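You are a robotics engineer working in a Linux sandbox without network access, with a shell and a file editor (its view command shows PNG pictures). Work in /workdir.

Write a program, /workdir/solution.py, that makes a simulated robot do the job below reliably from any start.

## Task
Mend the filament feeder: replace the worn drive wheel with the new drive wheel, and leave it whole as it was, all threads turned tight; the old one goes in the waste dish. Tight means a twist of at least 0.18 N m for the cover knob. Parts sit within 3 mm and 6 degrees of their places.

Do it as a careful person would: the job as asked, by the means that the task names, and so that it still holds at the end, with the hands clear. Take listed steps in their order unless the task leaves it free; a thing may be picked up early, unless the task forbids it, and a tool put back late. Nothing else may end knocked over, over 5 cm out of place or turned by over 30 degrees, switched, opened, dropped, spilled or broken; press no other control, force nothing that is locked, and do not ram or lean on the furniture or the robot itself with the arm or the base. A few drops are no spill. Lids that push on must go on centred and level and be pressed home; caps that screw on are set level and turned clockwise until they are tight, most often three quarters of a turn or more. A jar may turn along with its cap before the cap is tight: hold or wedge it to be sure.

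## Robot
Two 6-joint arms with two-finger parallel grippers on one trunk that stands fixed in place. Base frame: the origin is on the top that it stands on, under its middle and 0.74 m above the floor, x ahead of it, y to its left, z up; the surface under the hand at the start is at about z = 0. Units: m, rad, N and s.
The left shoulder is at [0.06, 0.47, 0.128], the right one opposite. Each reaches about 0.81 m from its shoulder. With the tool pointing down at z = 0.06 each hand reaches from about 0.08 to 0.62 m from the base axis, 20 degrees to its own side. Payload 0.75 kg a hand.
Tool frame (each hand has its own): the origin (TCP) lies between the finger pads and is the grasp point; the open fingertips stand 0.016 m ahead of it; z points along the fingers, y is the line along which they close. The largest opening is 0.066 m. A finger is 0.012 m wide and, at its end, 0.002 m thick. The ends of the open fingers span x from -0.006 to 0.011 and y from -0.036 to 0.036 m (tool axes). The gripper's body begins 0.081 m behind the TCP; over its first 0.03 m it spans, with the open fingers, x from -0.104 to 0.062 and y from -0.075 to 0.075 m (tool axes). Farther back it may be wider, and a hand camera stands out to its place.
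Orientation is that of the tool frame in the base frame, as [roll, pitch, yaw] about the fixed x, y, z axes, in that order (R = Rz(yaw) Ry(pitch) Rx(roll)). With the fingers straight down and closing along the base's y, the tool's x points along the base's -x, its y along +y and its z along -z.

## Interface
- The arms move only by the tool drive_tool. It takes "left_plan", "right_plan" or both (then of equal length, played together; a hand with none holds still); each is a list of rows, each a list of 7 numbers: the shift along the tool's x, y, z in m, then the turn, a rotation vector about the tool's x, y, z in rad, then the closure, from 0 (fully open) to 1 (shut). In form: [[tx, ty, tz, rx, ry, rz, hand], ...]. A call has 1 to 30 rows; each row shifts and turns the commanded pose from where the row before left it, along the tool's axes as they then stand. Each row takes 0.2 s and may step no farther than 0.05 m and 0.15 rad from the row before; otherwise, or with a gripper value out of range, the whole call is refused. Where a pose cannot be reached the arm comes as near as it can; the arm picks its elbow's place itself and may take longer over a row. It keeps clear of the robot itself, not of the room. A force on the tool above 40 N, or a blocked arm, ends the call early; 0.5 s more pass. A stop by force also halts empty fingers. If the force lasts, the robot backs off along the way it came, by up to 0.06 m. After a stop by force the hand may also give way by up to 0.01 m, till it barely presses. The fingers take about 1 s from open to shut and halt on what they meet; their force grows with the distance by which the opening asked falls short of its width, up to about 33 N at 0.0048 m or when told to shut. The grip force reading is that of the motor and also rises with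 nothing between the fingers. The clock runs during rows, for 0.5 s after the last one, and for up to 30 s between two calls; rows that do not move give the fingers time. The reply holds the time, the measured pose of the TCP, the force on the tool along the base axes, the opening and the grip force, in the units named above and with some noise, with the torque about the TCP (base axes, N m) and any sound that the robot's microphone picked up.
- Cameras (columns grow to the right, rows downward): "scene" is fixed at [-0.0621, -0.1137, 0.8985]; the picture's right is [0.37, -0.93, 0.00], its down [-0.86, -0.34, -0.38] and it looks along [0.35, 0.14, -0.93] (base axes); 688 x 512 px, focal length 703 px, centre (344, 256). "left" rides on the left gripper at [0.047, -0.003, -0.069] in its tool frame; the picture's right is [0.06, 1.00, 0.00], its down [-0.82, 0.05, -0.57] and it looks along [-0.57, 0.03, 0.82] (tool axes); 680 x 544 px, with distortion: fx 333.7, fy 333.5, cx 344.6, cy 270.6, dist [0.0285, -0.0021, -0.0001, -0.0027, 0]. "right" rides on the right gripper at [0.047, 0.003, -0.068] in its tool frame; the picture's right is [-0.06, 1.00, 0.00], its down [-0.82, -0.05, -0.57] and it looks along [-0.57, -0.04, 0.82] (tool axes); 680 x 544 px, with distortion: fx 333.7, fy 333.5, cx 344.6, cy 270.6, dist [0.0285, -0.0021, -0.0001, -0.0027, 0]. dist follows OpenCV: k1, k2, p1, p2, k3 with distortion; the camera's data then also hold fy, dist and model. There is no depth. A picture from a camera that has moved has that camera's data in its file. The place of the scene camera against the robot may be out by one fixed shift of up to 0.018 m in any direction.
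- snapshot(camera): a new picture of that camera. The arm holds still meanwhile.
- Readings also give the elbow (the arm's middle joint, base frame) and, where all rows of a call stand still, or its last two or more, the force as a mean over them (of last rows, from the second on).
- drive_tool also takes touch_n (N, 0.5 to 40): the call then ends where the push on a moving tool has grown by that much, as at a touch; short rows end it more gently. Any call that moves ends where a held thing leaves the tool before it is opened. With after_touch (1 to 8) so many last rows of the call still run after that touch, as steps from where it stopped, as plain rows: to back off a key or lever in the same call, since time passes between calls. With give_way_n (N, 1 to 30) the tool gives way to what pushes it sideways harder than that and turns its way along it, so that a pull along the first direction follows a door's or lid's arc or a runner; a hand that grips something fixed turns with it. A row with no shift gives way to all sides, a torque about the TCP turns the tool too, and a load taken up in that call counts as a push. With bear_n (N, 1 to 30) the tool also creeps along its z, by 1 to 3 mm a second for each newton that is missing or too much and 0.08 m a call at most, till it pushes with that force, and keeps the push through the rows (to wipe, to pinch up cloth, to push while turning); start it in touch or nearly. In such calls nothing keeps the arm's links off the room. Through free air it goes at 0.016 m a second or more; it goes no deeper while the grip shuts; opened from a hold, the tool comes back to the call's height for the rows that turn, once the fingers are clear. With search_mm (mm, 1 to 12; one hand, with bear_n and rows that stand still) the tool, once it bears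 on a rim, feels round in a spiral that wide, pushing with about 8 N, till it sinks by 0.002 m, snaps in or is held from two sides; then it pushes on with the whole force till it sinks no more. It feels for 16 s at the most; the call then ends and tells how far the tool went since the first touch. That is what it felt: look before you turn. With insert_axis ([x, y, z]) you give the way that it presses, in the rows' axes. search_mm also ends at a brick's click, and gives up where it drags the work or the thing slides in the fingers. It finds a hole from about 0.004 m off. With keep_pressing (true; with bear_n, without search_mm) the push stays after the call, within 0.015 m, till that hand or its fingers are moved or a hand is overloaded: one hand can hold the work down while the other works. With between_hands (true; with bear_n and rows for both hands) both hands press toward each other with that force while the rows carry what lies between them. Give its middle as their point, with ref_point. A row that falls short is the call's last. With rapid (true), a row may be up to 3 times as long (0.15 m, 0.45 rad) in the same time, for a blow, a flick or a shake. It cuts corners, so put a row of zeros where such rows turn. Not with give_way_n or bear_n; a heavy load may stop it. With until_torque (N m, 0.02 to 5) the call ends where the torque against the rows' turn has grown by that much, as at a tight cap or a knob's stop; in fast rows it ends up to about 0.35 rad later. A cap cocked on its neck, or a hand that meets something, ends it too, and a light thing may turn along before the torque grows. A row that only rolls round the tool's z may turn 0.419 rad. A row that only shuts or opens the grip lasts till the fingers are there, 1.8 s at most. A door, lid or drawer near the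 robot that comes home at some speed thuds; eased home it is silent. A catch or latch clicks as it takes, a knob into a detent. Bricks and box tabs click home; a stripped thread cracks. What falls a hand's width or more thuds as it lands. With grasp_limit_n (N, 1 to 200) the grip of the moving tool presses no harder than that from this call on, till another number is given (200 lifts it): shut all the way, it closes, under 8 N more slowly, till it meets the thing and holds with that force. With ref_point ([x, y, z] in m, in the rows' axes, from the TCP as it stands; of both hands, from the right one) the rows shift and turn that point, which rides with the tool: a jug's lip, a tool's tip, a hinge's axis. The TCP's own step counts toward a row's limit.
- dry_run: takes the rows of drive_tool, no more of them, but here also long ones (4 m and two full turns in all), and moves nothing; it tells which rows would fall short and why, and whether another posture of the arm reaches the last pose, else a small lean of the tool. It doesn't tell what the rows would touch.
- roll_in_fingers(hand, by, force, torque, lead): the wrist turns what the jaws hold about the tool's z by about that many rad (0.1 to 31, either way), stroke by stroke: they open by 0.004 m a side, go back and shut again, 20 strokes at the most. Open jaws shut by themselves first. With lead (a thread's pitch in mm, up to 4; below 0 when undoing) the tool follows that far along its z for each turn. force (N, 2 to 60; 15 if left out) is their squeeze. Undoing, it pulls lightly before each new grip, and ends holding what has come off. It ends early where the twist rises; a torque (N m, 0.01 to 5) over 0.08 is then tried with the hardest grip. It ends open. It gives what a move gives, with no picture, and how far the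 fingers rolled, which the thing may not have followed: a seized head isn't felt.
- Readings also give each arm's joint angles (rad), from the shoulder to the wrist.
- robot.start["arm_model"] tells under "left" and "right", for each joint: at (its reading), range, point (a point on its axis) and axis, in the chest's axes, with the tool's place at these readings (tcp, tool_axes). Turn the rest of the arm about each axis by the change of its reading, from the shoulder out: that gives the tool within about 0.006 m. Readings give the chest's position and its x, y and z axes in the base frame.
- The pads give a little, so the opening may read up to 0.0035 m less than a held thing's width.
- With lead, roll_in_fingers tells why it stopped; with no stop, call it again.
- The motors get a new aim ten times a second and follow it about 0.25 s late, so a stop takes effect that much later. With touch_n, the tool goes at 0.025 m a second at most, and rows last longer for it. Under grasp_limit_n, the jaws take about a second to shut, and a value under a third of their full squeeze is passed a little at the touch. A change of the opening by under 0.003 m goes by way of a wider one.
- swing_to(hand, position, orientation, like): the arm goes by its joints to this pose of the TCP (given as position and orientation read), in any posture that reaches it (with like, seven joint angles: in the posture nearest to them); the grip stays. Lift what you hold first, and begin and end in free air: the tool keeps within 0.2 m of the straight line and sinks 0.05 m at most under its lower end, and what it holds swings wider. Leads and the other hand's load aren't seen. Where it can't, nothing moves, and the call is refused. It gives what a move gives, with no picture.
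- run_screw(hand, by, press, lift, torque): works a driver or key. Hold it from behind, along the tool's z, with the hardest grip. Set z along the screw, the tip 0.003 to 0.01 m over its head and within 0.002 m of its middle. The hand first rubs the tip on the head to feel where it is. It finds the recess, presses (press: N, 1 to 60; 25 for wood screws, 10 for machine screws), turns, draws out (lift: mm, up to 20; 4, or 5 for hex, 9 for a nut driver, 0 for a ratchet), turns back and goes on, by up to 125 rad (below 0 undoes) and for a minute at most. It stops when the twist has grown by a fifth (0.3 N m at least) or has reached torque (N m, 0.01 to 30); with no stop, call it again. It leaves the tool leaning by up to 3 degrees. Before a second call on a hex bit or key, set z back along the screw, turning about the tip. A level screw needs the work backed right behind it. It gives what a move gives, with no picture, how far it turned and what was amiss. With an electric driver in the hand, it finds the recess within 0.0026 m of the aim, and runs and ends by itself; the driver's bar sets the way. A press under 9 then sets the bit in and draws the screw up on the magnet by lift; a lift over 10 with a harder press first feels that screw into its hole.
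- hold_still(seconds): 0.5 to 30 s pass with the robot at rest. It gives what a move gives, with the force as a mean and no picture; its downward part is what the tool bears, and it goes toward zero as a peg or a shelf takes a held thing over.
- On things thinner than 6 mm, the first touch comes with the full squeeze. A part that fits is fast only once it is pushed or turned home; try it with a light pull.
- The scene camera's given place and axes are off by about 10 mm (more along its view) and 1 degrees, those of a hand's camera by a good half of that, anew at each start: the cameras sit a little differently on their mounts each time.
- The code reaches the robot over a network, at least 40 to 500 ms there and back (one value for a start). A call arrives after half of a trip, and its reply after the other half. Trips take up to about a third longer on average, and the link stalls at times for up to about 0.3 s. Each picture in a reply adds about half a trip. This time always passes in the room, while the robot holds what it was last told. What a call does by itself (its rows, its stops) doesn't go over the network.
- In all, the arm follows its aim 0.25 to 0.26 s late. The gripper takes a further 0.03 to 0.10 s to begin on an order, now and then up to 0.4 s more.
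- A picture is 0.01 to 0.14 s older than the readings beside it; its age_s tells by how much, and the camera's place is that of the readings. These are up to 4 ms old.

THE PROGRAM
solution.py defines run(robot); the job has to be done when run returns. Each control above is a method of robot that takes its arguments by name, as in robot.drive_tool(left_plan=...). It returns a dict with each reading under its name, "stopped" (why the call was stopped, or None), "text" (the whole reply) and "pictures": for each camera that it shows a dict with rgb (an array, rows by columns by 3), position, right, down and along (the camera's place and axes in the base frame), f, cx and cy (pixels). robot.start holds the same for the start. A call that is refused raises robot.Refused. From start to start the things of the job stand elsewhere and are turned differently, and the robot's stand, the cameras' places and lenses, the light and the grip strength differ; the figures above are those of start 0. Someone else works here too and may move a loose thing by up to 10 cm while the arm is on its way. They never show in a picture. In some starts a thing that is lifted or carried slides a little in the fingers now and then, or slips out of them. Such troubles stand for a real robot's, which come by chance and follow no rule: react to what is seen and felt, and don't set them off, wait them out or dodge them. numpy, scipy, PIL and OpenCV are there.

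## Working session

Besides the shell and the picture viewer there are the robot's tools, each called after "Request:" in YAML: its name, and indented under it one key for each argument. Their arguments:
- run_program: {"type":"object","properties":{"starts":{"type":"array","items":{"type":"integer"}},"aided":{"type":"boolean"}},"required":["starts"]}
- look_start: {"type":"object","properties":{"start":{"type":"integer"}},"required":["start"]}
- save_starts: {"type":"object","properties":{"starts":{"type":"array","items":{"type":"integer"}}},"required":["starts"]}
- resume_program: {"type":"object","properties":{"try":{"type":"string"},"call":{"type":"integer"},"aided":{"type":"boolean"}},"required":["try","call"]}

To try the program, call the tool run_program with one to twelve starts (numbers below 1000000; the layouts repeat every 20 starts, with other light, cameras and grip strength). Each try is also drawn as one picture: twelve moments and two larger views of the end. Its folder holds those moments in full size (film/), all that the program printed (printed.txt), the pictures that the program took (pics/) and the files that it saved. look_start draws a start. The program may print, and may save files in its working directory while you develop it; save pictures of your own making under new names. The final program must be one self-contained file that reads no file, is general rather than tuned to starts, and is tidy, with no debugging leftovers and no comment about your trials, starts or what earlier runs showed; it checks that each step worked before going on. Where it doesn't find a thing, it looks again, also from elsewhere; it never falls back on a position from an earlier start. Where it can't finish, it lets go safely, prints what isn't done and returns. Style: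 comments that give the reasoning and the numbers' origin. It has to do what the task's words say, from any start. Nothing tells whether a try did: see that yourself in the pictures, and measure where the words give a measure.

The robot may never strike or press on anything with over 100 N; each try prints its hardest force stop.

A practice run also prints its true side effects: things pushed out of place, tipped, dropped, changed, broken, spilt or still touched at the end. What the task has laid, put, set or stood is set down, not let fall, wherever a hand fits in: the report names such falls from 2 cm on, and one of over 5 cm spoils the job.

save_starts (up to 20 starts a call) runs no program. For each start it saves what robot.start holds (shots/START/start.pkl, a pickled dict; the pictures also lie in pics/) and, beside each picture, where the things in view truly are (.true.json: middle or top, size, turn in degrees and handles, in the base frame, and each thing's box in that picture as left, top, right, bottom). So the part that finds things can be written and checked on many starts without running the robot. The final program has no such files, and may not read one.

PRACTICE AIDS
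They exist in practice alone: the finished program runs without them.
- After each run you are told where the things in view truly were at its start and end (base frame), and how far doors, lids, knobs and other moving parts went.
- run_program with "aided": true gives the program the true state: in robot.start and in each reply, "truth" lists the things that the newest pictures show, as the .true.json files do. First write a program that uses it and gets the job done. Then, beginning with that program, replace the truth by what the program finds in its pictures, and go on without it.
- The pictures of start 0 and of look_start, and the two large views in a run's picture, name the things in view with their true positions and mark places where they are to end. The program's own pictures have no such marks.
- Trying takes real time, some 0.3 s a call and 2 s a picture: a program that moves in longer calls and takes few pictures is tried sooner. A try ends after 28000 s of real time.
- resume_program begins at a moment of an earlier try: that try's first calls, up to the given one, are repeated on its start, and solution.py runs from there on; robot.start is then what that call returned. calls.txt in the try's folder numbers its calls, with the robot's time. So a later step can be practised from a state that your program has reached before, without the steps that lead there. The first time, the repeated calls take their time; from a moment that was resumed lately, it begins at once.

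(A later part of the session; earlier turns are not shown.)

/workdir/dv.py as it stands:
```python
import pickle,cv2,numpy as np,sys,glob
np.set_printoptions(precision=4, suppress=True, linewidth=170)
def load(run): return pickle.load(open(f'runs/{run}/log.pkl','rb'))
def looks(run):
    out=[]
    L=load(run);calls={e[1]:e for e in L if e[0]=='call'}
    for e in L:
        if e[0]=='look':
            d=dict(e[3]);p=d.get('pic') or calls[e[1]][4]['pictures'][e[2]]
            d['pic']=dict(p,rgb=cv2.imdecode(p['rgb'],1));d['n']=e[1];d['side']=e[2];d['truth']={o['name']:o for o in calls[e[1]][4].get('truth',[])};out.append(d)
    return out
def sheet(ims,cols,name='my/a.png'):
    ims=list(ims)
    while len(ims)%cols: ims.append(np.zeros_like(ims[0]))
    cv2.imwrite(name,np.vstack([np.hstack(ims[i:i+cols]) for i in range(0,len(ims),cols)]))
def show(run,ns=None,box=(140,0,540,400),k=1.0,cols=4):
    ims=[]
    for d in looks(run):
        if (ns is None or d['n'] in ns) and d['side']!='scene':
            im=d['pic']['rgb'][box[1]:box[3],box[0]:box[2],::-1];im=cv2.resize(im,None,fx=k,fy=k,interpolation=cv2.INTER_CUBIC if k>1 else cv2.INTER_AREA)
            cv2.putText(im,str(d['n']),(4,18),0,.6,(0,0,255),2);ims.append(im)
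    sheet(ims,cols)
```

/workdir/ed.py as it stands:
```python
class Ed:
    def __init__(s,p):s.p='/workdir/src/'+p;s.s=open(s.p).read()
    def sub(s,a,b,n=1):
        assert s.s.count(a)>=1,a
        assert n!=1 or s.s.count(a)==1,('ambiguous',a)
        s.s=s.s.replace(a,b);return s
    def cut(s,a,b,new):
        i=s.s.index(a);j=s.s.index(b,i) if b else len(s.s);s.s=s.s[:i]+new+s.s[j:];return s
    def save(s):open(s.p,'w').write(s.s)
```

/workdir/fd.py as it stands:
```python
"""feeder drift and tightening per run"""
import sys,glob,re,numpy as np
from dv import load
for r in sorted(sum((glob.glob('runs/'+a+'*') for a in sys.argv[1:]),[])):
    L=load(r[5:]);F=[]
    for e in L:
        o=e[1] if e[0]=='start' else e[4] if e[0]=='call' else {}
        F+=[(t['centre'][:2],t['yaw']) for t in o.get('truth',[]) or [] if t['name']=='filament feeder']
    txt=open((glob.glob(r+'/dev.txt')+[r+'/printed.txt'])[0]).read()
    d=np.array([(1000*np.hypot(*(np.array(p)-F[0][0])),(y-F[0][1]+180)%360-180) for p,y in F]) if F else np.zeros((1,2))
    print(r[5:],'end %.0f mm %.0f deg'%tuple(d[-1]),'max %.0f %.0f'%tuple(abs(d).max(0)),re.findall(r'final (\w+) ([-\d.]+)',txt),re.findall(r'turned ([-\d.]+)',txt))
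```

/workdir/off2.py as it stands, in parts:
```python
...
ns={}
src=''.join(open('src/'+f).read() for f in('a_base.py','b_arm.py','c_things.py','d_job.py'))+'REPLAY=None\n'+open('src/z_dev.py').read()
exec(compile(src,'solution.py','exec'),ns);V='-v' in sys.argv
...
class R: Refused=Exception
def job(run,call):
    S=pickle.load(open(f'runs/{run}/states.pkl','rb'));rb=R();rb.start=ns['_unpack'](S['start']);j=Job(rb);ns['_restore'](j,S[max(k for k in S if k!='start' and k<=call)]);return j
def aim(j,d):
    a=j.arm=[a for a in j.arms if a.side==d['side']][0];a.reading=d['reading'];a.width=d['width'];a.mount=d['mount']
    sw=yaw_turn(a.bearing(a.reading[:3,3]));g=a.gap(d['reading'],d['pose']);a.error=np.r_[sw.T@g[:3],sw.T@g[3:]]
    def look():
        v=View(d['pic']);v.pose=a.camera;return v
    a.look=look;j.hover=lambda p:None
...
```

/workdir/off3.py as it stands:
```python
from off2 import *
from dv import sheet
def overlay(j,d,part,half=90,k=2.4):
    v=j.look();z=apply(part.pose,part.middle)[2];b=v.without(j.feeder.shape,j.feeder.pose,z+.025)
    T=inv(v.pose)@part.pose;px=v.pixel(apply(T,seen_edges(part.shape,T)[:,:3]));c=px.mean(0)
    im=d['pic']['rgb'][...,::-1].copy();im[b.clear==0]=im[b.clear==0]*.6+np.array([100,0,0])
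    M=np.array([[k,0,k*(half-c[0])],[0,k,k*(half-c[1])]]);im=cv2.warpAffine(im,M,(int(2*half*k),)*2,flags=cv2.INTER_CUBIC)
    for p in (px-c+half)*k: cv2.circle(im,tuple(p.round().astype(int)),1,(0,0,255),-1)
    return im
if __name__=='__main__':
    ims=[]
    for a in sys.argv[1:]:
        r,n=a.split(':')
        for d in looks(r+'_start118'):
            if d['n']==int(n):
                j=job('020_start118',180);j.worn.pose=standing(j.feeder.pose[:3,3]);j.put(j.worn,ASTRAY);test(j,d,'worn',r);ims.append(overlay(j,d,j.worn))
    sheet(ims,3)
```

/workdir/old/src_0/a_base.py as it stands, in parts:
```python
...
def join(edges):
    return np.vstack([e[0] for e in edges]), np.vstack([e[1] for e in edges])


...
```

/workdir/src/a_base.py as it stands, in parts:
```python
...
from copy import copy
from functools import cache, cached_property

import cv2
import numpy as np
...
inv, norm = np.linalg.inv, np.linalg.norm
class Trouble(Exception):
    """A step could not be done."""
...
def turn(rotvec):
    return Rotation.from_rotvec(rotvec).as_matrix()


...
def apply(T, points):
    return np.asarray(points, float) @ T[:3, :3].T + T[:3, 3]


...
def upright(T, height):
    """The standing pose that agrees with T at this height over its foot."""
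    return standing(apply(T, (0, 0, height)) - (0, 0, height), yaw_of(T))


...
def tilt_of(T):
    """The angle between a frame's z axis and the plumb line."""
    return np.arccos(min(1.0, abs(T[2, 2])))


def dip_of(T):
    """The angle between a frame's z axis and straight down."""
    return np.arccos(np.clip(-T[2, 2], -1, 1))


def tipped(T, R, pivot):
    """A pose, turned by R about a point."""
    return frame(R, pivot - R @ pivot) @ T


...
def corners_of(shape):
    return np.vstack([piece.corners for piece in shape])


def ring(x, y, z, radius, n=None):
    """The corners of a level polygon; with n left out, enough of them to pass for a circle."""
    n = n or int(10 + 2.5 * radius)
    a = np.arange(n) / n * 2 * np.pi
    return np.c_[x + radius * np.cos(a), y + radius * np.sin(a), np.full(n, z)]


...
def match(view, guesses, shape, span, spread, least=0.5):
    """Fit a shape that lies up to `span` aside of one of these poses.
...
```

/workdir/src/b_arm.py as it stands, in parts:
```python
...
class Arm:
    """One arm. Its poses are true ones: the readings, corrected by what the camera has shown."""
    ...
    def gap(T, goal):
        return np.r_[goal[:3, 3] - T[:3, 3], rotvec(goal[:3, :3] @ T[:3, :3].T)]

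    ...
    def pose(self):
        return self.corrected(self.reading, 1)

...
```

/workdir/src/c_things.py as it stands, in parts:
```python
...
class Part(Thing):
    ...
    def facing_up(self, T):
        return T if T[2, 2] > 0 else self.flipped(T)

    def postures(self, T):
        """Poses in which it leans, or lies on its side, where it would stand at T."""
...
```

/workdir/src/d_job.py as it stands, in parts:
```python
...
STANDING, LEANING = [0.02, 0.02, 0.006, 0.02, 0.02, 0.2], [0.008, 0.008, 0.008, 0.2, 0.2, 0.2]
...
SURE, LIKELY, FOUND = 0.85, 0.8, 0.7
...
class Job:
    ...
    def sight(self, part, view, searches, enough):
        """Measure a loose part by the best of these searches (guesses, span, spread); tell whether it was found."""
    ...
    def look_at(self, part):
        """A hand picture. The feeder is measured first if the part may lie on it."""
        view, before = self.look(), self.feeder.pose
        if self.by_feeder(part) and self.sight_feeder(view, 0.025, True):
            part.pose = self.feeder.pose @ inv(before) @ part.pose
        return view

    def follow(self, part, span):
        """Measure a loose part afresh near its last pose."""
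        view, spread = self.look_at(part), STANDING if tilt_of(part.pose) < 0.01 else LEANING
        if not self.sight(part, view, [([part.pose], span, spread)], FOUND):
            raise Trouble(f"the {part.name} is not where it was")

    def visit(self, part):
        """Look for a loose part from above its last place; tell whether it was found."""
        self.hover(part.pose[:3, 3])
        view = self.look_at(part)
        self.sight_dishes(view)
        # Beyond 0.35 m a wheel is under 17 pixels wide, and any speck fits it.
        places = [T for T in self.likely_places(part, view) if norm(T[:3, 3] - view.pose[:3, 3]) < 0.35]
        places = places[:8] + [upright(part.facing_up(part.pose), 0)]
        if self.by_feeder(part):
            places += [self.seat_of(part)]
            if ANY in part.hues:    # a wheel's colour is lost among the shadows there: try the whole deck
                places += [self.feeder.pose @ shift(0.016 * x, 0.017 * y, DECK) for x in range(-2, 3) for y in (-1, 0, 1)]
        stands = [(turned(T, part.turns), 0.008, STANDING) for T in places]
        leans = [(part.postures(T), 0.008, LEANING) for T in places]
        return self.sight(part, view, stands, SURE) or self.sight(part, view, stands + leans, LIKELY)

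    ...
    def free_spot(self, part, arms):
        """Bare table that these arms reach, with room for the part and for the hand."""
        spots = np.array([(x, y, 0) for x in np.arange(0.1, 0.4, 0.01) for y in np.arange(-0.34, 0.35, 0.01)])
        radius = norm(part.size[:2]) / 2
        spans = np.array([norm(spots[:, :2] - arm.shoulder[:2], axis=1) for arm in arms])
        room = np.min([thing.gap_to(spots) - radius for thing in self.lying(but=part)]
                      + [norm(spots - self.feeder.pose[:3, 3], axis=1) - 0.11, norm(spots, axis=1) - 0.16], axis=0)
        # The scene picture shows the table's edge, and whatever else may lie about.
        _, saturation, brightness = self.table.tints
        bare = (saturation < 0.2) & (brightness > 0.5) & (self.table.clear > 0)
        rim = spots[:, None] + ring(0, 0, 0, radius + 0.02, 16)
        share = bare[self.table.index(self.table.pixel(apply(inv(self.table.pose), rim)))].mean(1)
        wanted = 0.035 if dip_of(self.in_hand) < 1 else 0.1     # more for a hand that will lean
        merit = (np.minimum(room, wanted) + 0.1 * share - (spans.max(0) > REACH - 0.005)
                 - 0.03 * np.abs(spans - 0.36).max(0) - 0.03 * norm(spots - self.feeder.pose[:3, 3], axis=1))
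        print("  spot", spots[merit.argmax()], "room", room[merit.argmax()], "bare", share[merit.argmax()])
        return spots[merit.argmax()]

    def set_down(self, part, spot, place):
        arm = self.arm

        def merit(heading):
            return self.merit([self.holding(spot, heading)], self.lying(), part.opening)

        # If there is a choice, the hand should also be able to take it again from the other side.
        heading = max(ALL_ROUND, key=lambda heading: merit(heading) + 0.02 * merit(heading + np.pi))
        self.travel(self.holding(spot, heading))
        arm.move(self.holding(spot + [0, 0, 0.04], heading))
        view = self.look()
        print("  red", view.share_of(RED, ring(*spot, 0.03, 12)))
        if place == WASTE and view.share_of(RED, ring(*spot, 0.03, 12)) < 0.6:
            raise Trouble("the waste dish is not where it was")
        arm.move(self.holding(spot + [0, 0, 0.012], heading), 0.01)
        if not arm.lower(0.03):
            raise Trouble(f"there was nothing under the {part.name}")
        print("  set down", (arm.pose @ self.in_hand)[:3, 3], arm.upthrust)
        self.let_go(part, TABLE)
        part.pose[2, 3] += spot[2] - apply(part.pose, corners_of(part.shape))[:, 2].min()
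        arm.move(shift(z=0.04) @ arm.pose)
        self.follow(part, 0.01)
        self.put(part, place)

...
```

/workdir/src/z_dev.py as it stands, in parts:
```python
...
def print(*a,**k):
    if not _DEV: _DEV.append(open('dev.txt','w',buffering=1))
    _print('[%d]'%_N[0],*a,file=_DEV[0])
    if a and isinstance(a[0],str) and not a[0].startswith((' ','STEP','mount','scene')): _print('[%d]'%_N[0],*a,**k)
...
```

```bash
cd /workdir; cat > e6.py <<'E'
from ed import Ed
d=Ed('d_job.py')
d.sub('''        wanted = 0.035 if dip_of(self.in_hand) < 1 else 0.1     # more for a hand that will lean
''','')
d.sub('''        radius = norm(part.size[:2]) / 2
''','''        radius = norm(part.size[:2]) / 2
        wanted = 0.035 if dip_of(self.in_hand) < 1 else 0.1     # a leaning hand needs more, and its part may roll
''')
d.sub('ring(0, 0, 0, radius + 0.02, 16)','ring(0, 0, 0, radius + 0.6 * wanted, 16)')
d.cut('''        """Measure a loose part afresh near its last pose."""''','''    def visit(self, part):''','''        """Measure a loose part afresh near its last pose. One that leans may have settled or rolled a little."""
        view, leans = self.look_at(part), tilt_of(part.pose) > 0.01
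        if self.sight(part, view, [([part.pose], span, LEANING if leans else STANDING)], FOUND):
            return
        settled = [tipped(part.pose, turn(angles), apply(part.pose, part.middle))
                   for angles in product((0, -0.25, 0.25), repeat=3)]
        if not (leans and self.sight(part, view, [(settled, span, LEANING)], LIKELY)):
            raise Trouble(f"the {part.name} is not where it was")

''')
d.save()
Ed('a_base.py').sub('from functools import cache, cached_property\n','from functools import cache, cached_property\nfrom itertools import product\n').save()
E
python3 e6.py
cat > off6.py <<'E'
from off2 import *
ns['print']=print
d=[d for d in looks('038_start409') if d['n']==514][0]
j=job('038_start409',516);aim(j,d);k=j.knob;print(k.pose,np.degrees(tilt_of(k.pose)))
t=time.time();j.follow(k,.01);print(k.pose,time.time()-t)
E
python3 off6.py
```

```text
[[ 0.5  0.8 -0.4  0.4]
 [ 0.5  0.1  0.9 -0.3]
 [ 0.7 -0.6 -0.3  0. ]
 [ 0.   0.   0.   1. ]] 69.78843335943115
  sight knob 0.48 [-2.8 -6.4 -4.6  3.5  2.6  2.3]
  sight knob 0.55 [ -1.8  -7.7   1.5 -11.1 -19.4   8. ]Traceback (most recent call last):
  File "/workdir/off6.py", line 5, in <module>
    t=time.time();j.follow(k,.01);print(k.pose,time.time()-t)
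                  ~~~~~~~~^^^^^^^
  File "solution.py", line 1196, in follow
    view = self.look_at(part)
        ^^^^^^^^^^^^^^^^^^^^^
Trouble: the knob is not where it was
```

```bash
cd /workdir; cat > off6.py <<'E'
from off2 import *
from off3 import overlay
from dv import sheet
ns['print']=print
d=[d for d in looks('038_start409') if d['n']==514][0]
j=job('038_start409',516);aim(j,d);k=j.knob;ims=[overlay(j,d,k)];p0=k.pose
v=j.look();T=upright(k.facing_up(k.pose),k.middle[2])
F,s=match(v,k.postures(T),k.shape,.02,LEANING,.65);print(s,Arm.gap(p0,F),np.degrees(tilt_of(F)),(apply(F,k.middle)-apply(p0,k.middle))*1000,np.degrees(np.arccos(abs(F[:3,2]@p0[:3,2]))));k.pose=F;ims.append(overlay(j,d,k))
sheet(ims,2)
E
python3 off6.py
```

```text
0.4154929577464789 [ 0.  -0.   0.   2.4 -1.5 -0.1] 57.32626295663775 [  2.  -18.9   7.1] 80.15597369409684
```

View /workdir/my/a.png

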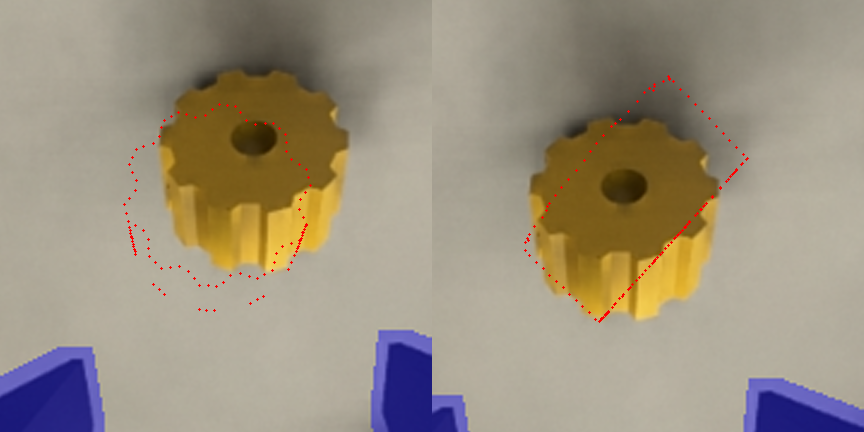

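```bash
cd /workdir; cat > e7.py <<'E'
from ed import Ed
d=Ed('d_job.py')
d.sub('''        part.pose[2, 3] += spot[2] - apply(part.pose, corners_of(part.shape))[:, 2].min()
''','')
d.save()
E
python3 e7.py
cat > off6.py <<'E'
from off2 import *
ns['print']=print
d=[d for d in looks('038_start409') if d['n']==514][0]
j=job('038_start409',516);aim(j,d);k=j.knob;k.pose[2,3]-=float(sys.argv[1])
t=time.time();j.follow(k,.01);print(k.pose,time.time()-t)
E
python3 off6.py 0.006; python3 off6.py 0.009
cat > final.py <<'E'
"""builds the finished solution.py: no dev prints, no logger"""
import re,ast
src=open('src/head.py').read()+''.join(open('src/'+f).read() for f in('a_base.py','b_arm.py','c_things.py','d_job.py'))
out=[l for l in src.split('\n') if not re.match(r'\s*print\(f?" ',l)]
txt='\n'.join(out)
ast.parse(txt)
open('solution.py','w').write(txt)
for i,l in enumerate(out,1):
    if len(l)>120: print('long',i,len(l))
    if 'print' in l: print(i,l.strip())
print(len(out),'lines')
E
cat > src/head.py <<'E'
"""Replace the worn drive wheel of a filament feeder.

The knob is unscrewed, the cover lifted off, the worn wheel put into the waste dish, the new one
slipped onto the shaft, and cover and knob go back on. One arm works at a time.

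The arms' readings are out by more than the parts' play, so every approach is guided by the hand
camera: edge models of the feeder and of the held part are fitted to the same picture. The program
keeps track of where each part is and chooses the next step from that, so a part that has been
moved or has slipped out of the fingers is looked for and taken up again.
"""
E
python3 final.py; python3 -m pyflakes solution.py 2>&1 | head
```

```text
  sight knob 0.51 [-2.3 -7.1  0.7  6.8  2.3  4.2]
   try 0.96 [ 397.2 -336.9   10.3] 89 1 0.97
  sight knob 0.96 [-2.9 -5.8 -0.9 10.8 22.3  0.7]
[[ 0.7  0.5 -0.4  0.4]
 [ 0.4  0.2  0.9 -0.3]
 [ 0.5 -0.8 -0.   0. ]
 [ 0.   0.   0.   1. ]] 0.4038841724395752
  sight knob 0.44 [-3.9 -3.1 -0.1  7.3  2.3  2.9]
   try 0.96 [ 397.2 -336.8   10.3] 89 4 0.97
  sight knob 0.96 [-3.  -5.7  2.1 10.8 22.3  0.7]
[[ 0.7  0.5 -0.4  0.4]
 [ 0.4  0.2  0.9 -0.3]
 [ 0.5 -0.8 -0.   0. ]
 [ 0.   0.   0.   1. ]] 0.3630058765411377
long 1211 122
long 1480 125
1639 print(f"Trouble: {trouble}.")
1661 print(f"Giving up: {trouble}.")
1663 print("Not done: " + "; ".join(job.undone()) + "." if job.undone() else "Done.")
1664 lines
python3.13: No module named pyflakes
```

```bash
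cd /workdir; sed -n '1211p;1480p' solution.py
cp -r src old/src_7
```

```text
                places += [self.feeder.pose @ shift(0.016 * x, 0.017 * y, DECK) for x in range(-2, 3) for y in (-1, 0, 1)]
            if clearance(sweep(first), [self.pole]) > 0.008 and all(abs(self.arm.wrist_at(T)) < WRIST for T in sweep(first)):
```

Request:
run_program:
  starts: [500,501,502,503,504,505,506,507,508,509,510,511]

```text
start 500: the program ran to its end; ended at 585 s after 444 calls; force stops 0; side effects: none; picture: runs/039_start500/film.png
truly, at the start (base frame, m): filament feeder middle [0.204, 0.061, 0.05], turned 53.0 degrees; new drive wheel middle [0.347, 0.132, 0.008], turned 132.0 degrees; feeder cover middle [0.205, 0.06, 0.082], turned 53.0 degrees; cover knob middle [0.22, 0.048, 0.092], turned 53.0 degrees; worn drive wheel middle [0.204, 0.061, 0.068], turned 53.0 degrees; waste top [0.293, -0.105, 0.004], turned 18.0 degrees; waste dish middle [0.293, -0.105, 0.011], turned 18.0 degrees; spares dish middle [0.24, 0.253, 0.007], turned 99.0 degrees
truly, at the end (base frame, m): filament feeder middle [0.201, 0.055, 0.05], turned 41.0 degrees; new drive wheel middle [0.202, 0.055, 0.068], turned 134.0 degrees; feeder cover middle [0.202, 0.054, 0.082], turned 41.0 degrees; cover knob middle [0.215, 0.04, 0.092], turned 85.0 degrees; worn drive wheel middle [0.296, -0.103, 0.012], turned 21.0 degrees; waste top [0.293, -0.105, 0.004], turned 18.0 degrees; spares dish middle [0.24, 0.253, 0.007], turned 99.0 degrees; waste dish middle [0.293, -0.105, 0.011], turned 18.0 degrees
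Done.

start 501: the program ran to its end; ended at 644 s after 459 calls; force stops 0; side effects: none; picture: runs/039_start501/film.png
truly, at the start (base frame, m): filament feeder middle [0.211, -0.014, 0.05], turned 120.0 degrees; new drive wheel middle [0.227, 0.134, 0.008], turned 85.0 degrees; feeder cover middle [0.212, -0.013, 0.082], turned 120.0 degrees; cover knob middle [0.228, -0.004, 0.092], turned 120.0 degrees; worn drive wheel middle [0.211, -0.014, 0.068], turned 120.0 degrees; waste top [0.269, -0.185, 0.004], turned 72.0 degrees; spares dish middle [0.325, 0.2, 0.007], turned 67.0 degrees; waste dish middle [0.269, -0.185, 0.011], turned 72.0 degrees
truly, at the end (base frame, m): filament feeder middle [0.226, -0.017, 0.05], turned 126.0 degrees; new drive wheel middle [0.226, -0.017, 0.068], turned -68.0 degrees; feeder cover middle [0.227, -0.016, 0.082], turned 126.0 degrees; cover knob middle [0.242, -0.005, 0.092], turned -163.0 degrees; worn drive wheel middle [0.27, -0.178, 0.012], turned 83.0 degrees; waste top [0.27, -0.184, 0.004], turned 72.0 degrees; spares dish middle [0.325, 0.2, 0.007], turned 67.0 degrees; waste dish middle [0.27, -0.184, 0.011], turned 72.0 degrees; cloth tray middle [0.062, -0.725, 0.013], turned 90.0 degrees
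Done.

start 502: the program ran to its end; ended at 695 s after 429 calls; force stops 0; side effects: none; picture: runs/039_start502/film.png
truly, at the start (base frame, m): filament feeder middle [0.209, -0.031, 0.05], turned 59.0 degrees; new drive wheel middle [0.064, 0.184, 0.008], turned 18.0 degrees; feeder cover middle [0.21, -0.031, 0.082], turned 59.0 degrees; cover knob middle [0.226, -0.042, 0.092], turned 59.0 degrees; worn drive wheel middle [0.209, -0.031, 0.068], turned 59.0 degrees; waste top [0.192, -0.23, 0.004], turned 87.0 degrees; waste dish middle [0.192, -0.23, 0.011], turned 87.0 degrees; spares dish middle [0.213, 0.242, 0.007], turned 97.0 degrees
truly, at the end (base frame, m): filament feeder middle [0.219, -0.035, 0.05], turned 60.0 degrees; new drive wheel middle [0.219, -0.035, 0.068], turned 72.0 degrees; feeder cover middle [0.22, -0.035, 0.082], turned 60.0 degrees; cover knob middle [0.237, -0.045, 0.092], turned 154.0 degrees; worn drive wheel middle [0.195, -0.229, 0.012], turned -90.0 degrees; waste top [0.193, -0.228, 0.004], turned 87.0 degrees; spares dish middle [0.213, 0.242, 0.007], turned 97.0 degrees; waste dish middle [0.193, -0.228, 0.011], turned 87.0 degrees
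Done.

start 503: the program ran to its end; ended at 565 s after 419 calls; force stops 0; side effects: none; picture: runs/039_start503/film.png
truly, at the start (base frame, m): filament feeder middle [0.167, -0.008, 0.05], turned 99.0 degrees; new drive wheel middle [0.274, 0.238, 0.008], turned -49.0 degrees; feeder cover middle [0.168, -0.008, 0.082], turned 99.0 degrees; cover knob middle [0.188, -0.005, 0.092], turned 99.0 degrees; worn drive wheel middle [0.167, -0.008, 0.068], turned 99.0 degrees; waste top [0.155, -0.229, 0.004], turned 75.0 degrees; spares dish middle [0.145, 0.211, 0.007], turned 107.0 degrees; waste dish middle [0.155, -0.229, 0.011], turned 75.0 degrees
truly, at the end (base frame, m): filament feeder middle [0.168, -0.011, 0.05], turned 95.0 degrees; new drive wheel middle [0.168, -0.011, 0.068], turned 8.0 degrees; feeder cover middle [0.169, -0.01, 0.082], turned 95.0 degrees; cover knob middle [0.189, -0.009, 0.092], turned 154.0 degrees; worn drive wheel middle [0.158, -0.226, 0.012], turned 75.0 degrees; waste top [0.156, -0.227, 0.004], turned 75.0 degrees; waste dish middle [0.156, -0.227, 0.011], turned 75.0 degrees; spares dish middle [0.145, 0.211, 0.007], turned 107.0 degrees
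Done.

start 504: the program ran to its end; ended at 596 s after 430 calls; force stops 0; side effects: none; picture: runs/039_start504/film.png
truly, at the start (base frame, m): filament feeder middle [0.148, 0.016, 0.05], turned 72.0 degrees; new drive wheel middle [0.15, -0.103, 0.008], turned 180.0 degrees; feeder cover middle [0.149, 0.015, 0.082], turned 72.0 degrees; cover knob middle [0.167, 0.009, 0.092], turned 72.0 degrees; worn drive wheel middle [0.148, 0.016, 0.068], turned 72.0 degrees; waste top [0.199, -0.28, 0.004], turned 56.0 degrees; waste dish middle [0.199, -0.28, 0.011], turned 56.0 degrees; spares dish middle [0.144, 0.183, 0.007], turned 62.0 degrees
truly, at the end (base frame, m): filament feeder middle [0.156, 0.018, 0.05], turned 75.0 degrees; new drive wheel middle [0.156, 0.018, 0.068], turned 143.0 degrees; feeder cover middle [0.157, 0.017, 0.082], turned 75.0 degrees; cover knob middle [0.176, 0.013, 0.092], turned -33.0 degrees; worn drive wheel middle [0.198, -0.275, 0.012], turned 47.0 degrees; waste top [0.201, -0.278, 0.004], turned 56.0 degrees; waste dish middle [0.201, -0.278, 0.011], turned 56.0 degrees; spares dish middle [0.144, 0.183, 0.007], turned 62.0 degrees
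Done.

start 505: the program ran to its end; ended at 597 s after 435 calls; force stops 0; side effects: none; picture: runs/039_start505/film.png
truly, at the start (base frame, m): filament feeder middle [0.173, 0.004, 0.05], turned -46.0 degrees; new drive wheel middle [0.289, 0.028, 0.008], turned -51.0 degrees; feeder cover middle [0.172, 0.003, 0.082], turned -46.0 degrees; cover knob middle [0.158, -0.01, 0.092], turned -46.0 degrees; worn drive wheel middle [0.173, 0.004, 0.068], turned -46.0 degrees; waste top [0.226, 0.223, 0.004], turned -111.0 degrees; waste dish middle [0.226, 0.223, 0.011], turned -111.0 degrees; spares dish middle [0.197, -0.247, 0.007], turned -53.0 degrees
truly, at the end (base frame, m): filament feeder middle [0.16, 0.007, 0.05], turned -58.0 degrees; new drive wheel middle [0.161, 0.007, 0.068], turned 45.0 degrees; feeder cover middle [0.159, 0.006, 0.082], turned -58.0 degrees; cover knob middle [0.143, -0.004, 0.092], turned -23.0 degrees; worn drive wheel middle [0.233, 0.218, 0.012], turned -117.0 degrees; waste top [0.226, 0.223, 0.004], turned -111.0 degrees; cloth tray middle [0.388, 0.675, 0.013], turned -90.0 degrees; spares dish middle [0.197, -0.247, 0.007], turned -53.0 degrees; waste dish middle [0.226, 0.223, 0.011], turned -111.0 degrees; green wiping cloth middle [0.106, 0.682, 0.023], its own corners [[0.066, 0.787, 0.002], [0.071, 0.699, 0.001], [0.17, 0.603, 0.001], [0.078, 0.728, 0.024]], 18% lying open
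Done.

start 506: the program ran to its end; ended at 655 s after 463 calls; force stops 0; side effects: none; picture: runs/039_start506/film.png
truly, at the start (base frame, m): filament feeder middle [0.356, -0.095, 0.05], turned 88.0 degrees; new drive wheel middle [0.234, 0.176, 0.008], turned 68.0 degrees; feeder cover middle [0.357, -0.095, 0.082], turned 88.0 degrees; cover knob middle [0.376, -0.096, 0.092], turned 88.0 degrees; worn drive wheel middle [0.356, -0.095, 0.068], turned 88.0 degrees; waste top [0.308, -0.247, 0.004], turned 54.0 degrees; spares dish middle [0.356, 0.165, 0.007], turned 109.0 degrees; waste dish middle [0.308, -0.247, 0.011], turned 54.0 degrees
truly, at the end (base frame, m): filament feeder middle [0.363, -0.104, 0.05], turned 79.0 degrees; new drive wheel middle [0.363, -0.104, 0.068], turned 96.0 degrees; feeder cover middle [0.364, -0.104, 0.082], turned 79.0 degrees; cover knob middle [0.383, -0.108, 0.092], turned 130.0 degrees; worn drive wheel middle [0.311, -0.244, 0.012], turned 75.0 degrees; waste top [0.309, -0.246, 0.004], turned 54.0 degrees; waste dish middle [0.309, -0.246, 0.011], turned 54.0 degrees; spares dish middle [0.356, 0.165, 0.007], turned 109.0 degrees
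Done.

start 507: the program ran to its end; ended at 609 s after 413 calls; force stops 0; side effects: none; picture: runs/039_start507/film.png
truly, at the start (base frame, m): filament feeder middle [0.214, -0.014, 0.05], turned 118.0 degrees; new drive wheel middle [0.226, 0.235, 0.008], turned -170.0 degrees; feeder cover middle [0.215, -0.014, 0.082], turned 118.0 degrees; cover knob middle [0.232, -0.005, 0.092], turned 118.0 degrees; worn drive wheel middle [0.214, -0.014, 0.068], turned 118.0 degrees; waste top [0.227, -0.291, 0.004], turned 96.0 degrees; spares dish middle [0.303, 0.139, 0.007], turned 83.0 degrees; waste dish middle [0.227, -0.291, 0.011], turned 96.0 degrees
truly, at the end (base frame, m): filament feeder middle [0.22, -0.016, 0.05], turned 120.0 degrees; new drive wheel middle [0.22, -0.016, 0.068], turned 101.0 degrees; feeder cover middle [0.221, -0.015, 0.082], turned 121.0 degrees; cover knob middle [0.238, -0.006, 0.092], turned 156.0 degrees; worn drive wheel middle [0.23, -0.284, 0.012], turned 105.0 degrees; waste top [0.229, -0.289, 0.004], turned 96.0 degrees; waste dish middle [0.229, -0.289, 0.011], turned 96.0 degrees; spares dish middle [0.303, 0.139, 0.007], turned 83.0 degrees
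Done.

start 508: the program ran to its end; ended at 900 s after 560 calls; force stops 0; side effects: none; picture: runs/039_start508/film.png
truly, at the start (base frame, m): filament feeder middle [0.145, 0.0, 0.05], turned -54.0 degrees; new drive wheel middle [0.079, -0.213, 0.008], turned -143.0 degrees; feeder cover middle [0.144, 0.0, 0.082], turned -54.0 degrees; cover knob middle [0.128, -0.012, 0.092], turned -54.0 degrees; worn drive wheel middle [0.145, 0.0, 0.068], turned -54.0 degrees; waste top [0.141, 0.213, 0.004], turned -89.0 degrees; spares dish middle [0.212, -0.3, 0.007], turned -83.0 degrees; waste dish middle [0.141, 0.213, 0.011], turned -89.0 degrees
truly, at the end (base frame, m): filament feeder middle [0.134, -0.005, 0.05], turned -56.0 degrees; new drive wheel middle [0.134, -0.005, 0.068], turned 172.0 degrees; feeder cover middle [0.133, -0.006, 0.082], turned -57.0 degrees; cover knob middle [0.117, -0.017, 0.092], turned -105.0 degrees; worn drive wheel middle [0.145, 0.211, 0.012], turned -89.0 degrees; waste top [0.141, 0.213, 0.004], turned -89.0 degrees; spares dish middle [0.212, -0.3, 0.007], turned -83.0 degrees; waste dish middle [0.141, 0.213, 0.011], turned -89.0 degrees
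Done.

start 509: the program ran to its end; ended at 791 s after 473 calls; force stops 0; side effects: none; picture: runs/039_start509/film.png
truly, at the start (base frame, m): filament feeder middle [0.346, -0.071, 0.05], turned 90.0 degrees; new drive wheel middle [0.157, 0.015, 0.008], turned 85.0 degrees; feeder cover middle [0.347, -0.071, 0.082], turned 90.0 degrees; cover knob middle [0.367, -0.071, 0.092], turned 90.0 degrees; worn drive wheel middle [0.346, -0.071, 0.068], turned 90.0 degrees; waste top [0.232, -0.277, 0.004], turned 65.0 degrees; spares dish middle [0.329, 0.188, 0.007], turned 80.0 degrees; waste dish middle [0.232, -0.277, 0.011], turned 65.0 degrees
truly, at the end (base frame, m): filament feeder middle [0.354, -0.075, 0.05], turned 93.0 degrees; new drive wheel middle [0.354, -0.075, 0.068], turned 120.0 degrees; feeder cover middle [0.355, -0.075, 0.082], turned 93.0 degrees; cover knob middle [0.374, -0.074, 0.092], turned -21.0 degrees; worn drive wheel middle [0.233, -0.271, 0.012], turned 68.0 degrees; waste top [0.232, -0.276, 0.004], turned 65.0 degrees; waste dish middle [0.232, -0.276, 0.011], turned 65.0 degrees; green wiping cloth middle [0.344, -0.732, 0.023], its own corners [[0.383, -0.837, 0.002], [0.379, -0.749, 0.001], [0.279, -0.653, 0.001], [0.372, -0.778, 0.024]], 18% lying open; spares dish middle [0.329, 0.188, 0.007], turned 80.0 degrees; cloth tray middle [0.062, -0.725, 0.013], turned 90.0 degrees
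Trouble: the new wheel is not where it was.
Done.

start 510: the program ran to its end; ended at 721 s after 489 calls; force stops 0; side effects: none; picture: runs/039_start510/film.png
truly, at the start (base frame, m): filament feeder middle [0.233, -0.06, 0.05], turned 49.0 degrees; new drive wheel middle [0.254, 0.157, 0.014], turned -22.0 degrees; feeder cover middle [0.233, -0.061, 0.082], turned 49.0 degrees; cover knob middle [0.248, -0.074, 0.092], turned 49.0 degrees; worn drive wheel middle [0.233, -0.06, 0.068], turned 49.0 degrees; waste top [0.252, -0.237, 0.004], turned 82.0 degrees; spares dish middle [0.226, 0.142, 0.007], turned 106.0 degrees; waste dish middle [0.252, -0.237, 0.011], turned 82.0 degrees
truly, at the end (base frame, m): filament feeder middle [0.233, -0.07, 0.05], turned 64.0 degrees; new drive wheel middle [0.233, -0.07, 0.068], turned -70.0 degrees; feeder cover middle [0.234, -0.07, 0.082], turned 64.0 degrees; cover knob middle [0.251, -0.079, 0.092], turned 97.0 degrees; worn drive wheel middle [0.254, -0.232, 0.012], turned 77.0 degrees; waste top [0.253, -0.236, 0.004], turned 82.0 degrees; waste dish middle [0.253, -0.236, 0.011], turned 82.0 degrees; green wiping cloth middle [0.344, -0.732, 0.023], its own corners [[0.383, -0.837, 0.002], [0.379, -0.749, 0.001], [0.279, -0.653, 0.001], [0.372, -0.778, 0.024]], 18% lying open; spares dish middle [0.226, 0.142, 0.007], turned 106.0 degrees; cloth tray middle [0.062, -0.725, 0.013], turned 90.0 degrees
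Done.

start 511: the program ran to its end; ended at 730 s after 492 calls; force stops 0; side effects: none; picture: runs/039_start511/film.png
truly, at the start (base frame, m): filament feeder middle [0.326, 0.031, 0.05], turned -50.0 degrees; new drive wheel middle [0.29, -0.163, 0.008], turned 20.0 degrees; feeder cover middle [0.325, 0.03, 0.082], turned -50.0 degrees; cover knob middle [0.31, 0.018, 0.092], turned -50.0 degrees; worn drive wheel middle [0.326, 0.031, 0.068], turned -50.0 degrees; waste top [0.13, 0.172, 0.004], turned -78.0 degrees; waste dish middle [0.13, 0.172, 0.011], turned -78.0 degrees; spares dish middle [0.174, -0.294, 0.007], turned -112.0 degrees
truly, at the end (base frame, m): filament feeder middle [0.32, 0.024, 0.05], turned -46.0 degrees; feeder cover middle [0.319, 0.023, 0.082], turned -46.0 degrees; cover knob middle [0.305, 0.01, 0.092], turned 10.0 degrees; worn drive wheel middle [0.135, 0.168, 0.012], turned 101.0 degrees; waste top [0.13, 0.171, 0.004], turned -78.0 degrees; spares dish middle [0.174, -0.294, 0.007], turned -112.0 degrees; cloth tray middle [0.388, 0.675, 0.013], turned -90.0 degrees; green wiping cloth middle [0.106, 0.682, 0.023], its own corners [[0.066, 0.787, 0.002], [0.071, 0.699, 0.001], [0.17, 0.603, 0.001], [0.078, 0.728, 0.024]], 18% lying open; waste dish middle [0.13, 0.171, 0.011], turned -78.0 degrees
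Trouble: the new wheel is not on its seat.
Done.
```

```bash
cd /workdir; ls; ls runs | tail -15; ls runs/039_start511 runs/039_start511/film; cat runs/039_start511/printed.txt | tail -40
```

```text
__pycache__
an1.py
an2.py
an3.py
an4.py
an5.py
an6.py
an7.py
an8.py
build.sh
cal.py
cal2.py
cal3.py
cal4.py
crop.py
dbg.py
drop_test.py
dv.py
e1.py
e2.py
e3.py
e4.py
e5.py
e6.py
e7.py
ed.py
ev.py
fd.py
final.py
fing.py
flips.py
jr.py
kin.py
lib0.py
mc1.py
mkstates.py
mock.py
my
off1.py
off2.py
off3.py
off4.py
off5.py
off6.py
old
pics
plot.py
runs
s1.py
s2.py
s3.py
shots
solution.py
src
start0
stress.py
t1.py
t2.py
t3.py
t4.py
t5.py
t6.py
t7.py
t8.py
t9.py
test_ins.py
tk.py
tm.py
tq.py
tr.py
tv.py
vis.py
036_start409
037_start409
038_start409
039_start500
039_start501
039_start502
039_start503
039_start504
039_start505
039_start506
039_start507
039_start508
039_start509
039_start510
039_start511
runs/039_start511:
calls.txt
film
film.png
pics
printed.txt
solution.py

runs/039_start511/film:
00_0s.png
01_35s.png
02_70s.png
03_106s.png
04_152s.png
05_213s.png
06_252s.png
07_334s.png
08_448s.png
09_557s.png
10_654s.png
11_730s.png
Trouble: the new wheel is not on its seat.
Done.
```

View /workdir/runs/039_start511/film.png

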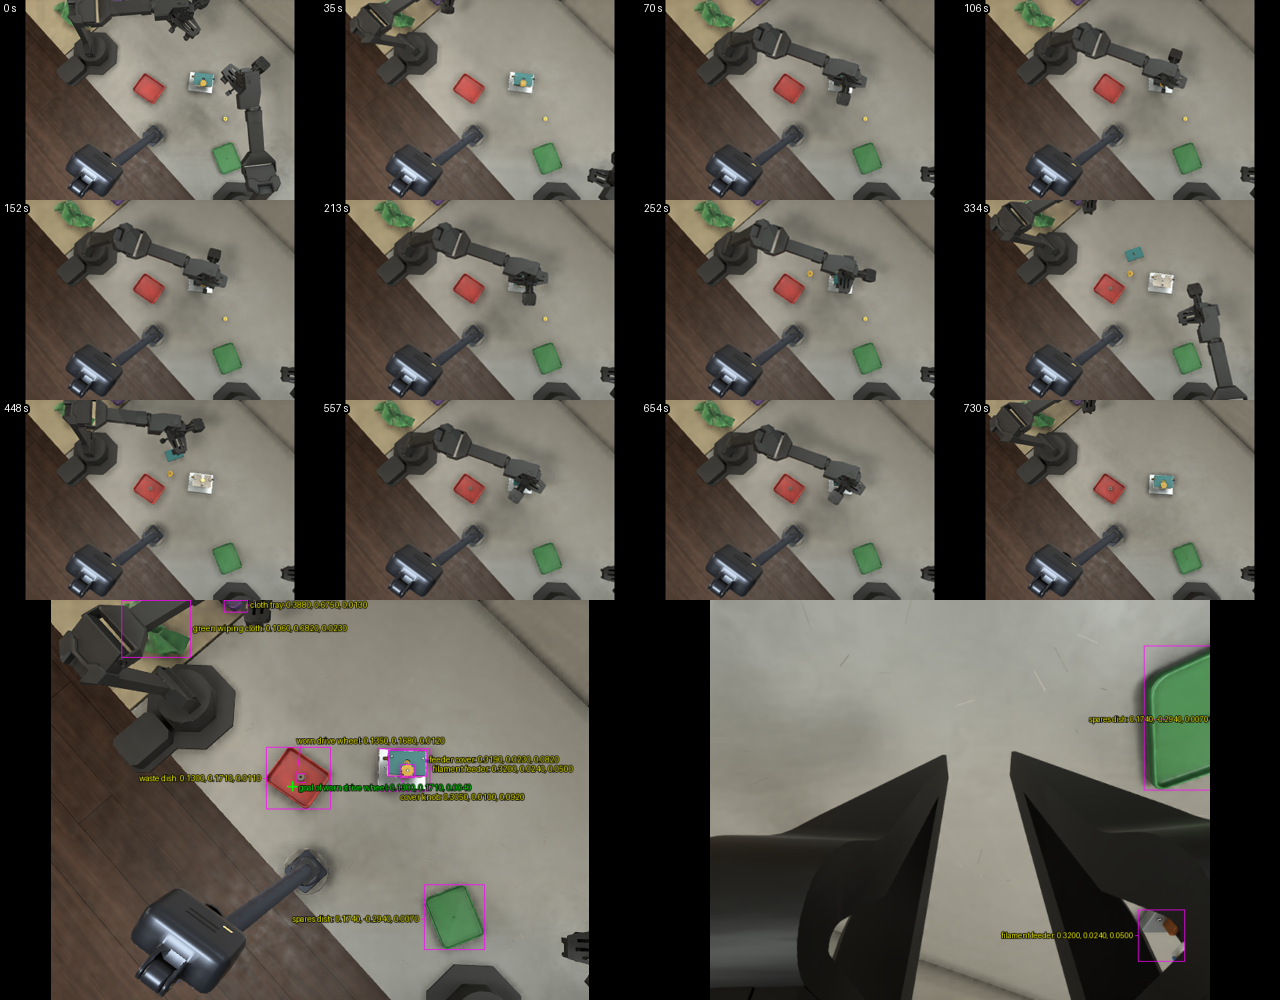

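```bash
cd /workdir; ls runs/039_start511/pics | grep png | wc -l;  ls runs/039_start511/pics | grep png | tr '\n' ' '; wc -l runs/039_start511/calls.txt
```

```text
121
000_left.png 000_right.png 000_scene.png 003_left.png 008_left.png 013_left.png 020_right.png 025_right.png 030_right.png 033_scene.png 036_left.png 039_scene.png 041_left.png 045_left.png 047_left.png 052_left.png 054_left.png 057_left.png 059_left.png 067_left.png 074_left.png 082_left.png 088_left.png 096_left.png 102_left.png 109_left.png 116_left.png 123_left.png 130_left.png 137_left.png 144_left.png 152_left.png 159_left.png 163_left.png 165_left.png 168_left.png 169_scene.png 173_left.png 186_left.png 192_left.png 194_left.png 196_left.png 201_left.png 203_left.png 205_left.png 206_scene.png 210_left.png 223_left.png 228_left.png 231_left.png 233_left.png 237_left.png 239_left.png 241_left.png 242_scene.png 245_left.png 248_left.png 261_left.png 265_right.png 270_right.png 272_right.png 274_right.png 277_scene.png 281_right.png 293_right.png 298_left.png 303_left.png 306_left.png 308_left.png 314_left.png 316_left.png 318_left.png 320_left.png 322_left.png 328_left.png 332_left.png 336_left.png 342_left.png 344_left.png 345_left.png 347_left.png 352_left.png 354_left.png 356_left.png 361_left.png 364_left.png 366_left.png 368_left.png 370_left.png 384_left.png 388_left.png 391_left.png 396_left.png 398_left.png 400_left.png 406_left.png 408_left.png 410_left.png 412_left.png 419_left.png 424_left.png 428_left.png 433_left.png 435_left.png 437_left.png 439_left.png 446_left.png 451_left.png 456_left.png 462_left.png 468_left.png 474_left.png 481_left.png 487_left.png 494_left.png 501_left.png 509_left.png 517_left.png 522_left.png 529_left.png 538_left.png 492 runs/039_start511/calls.txt
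```

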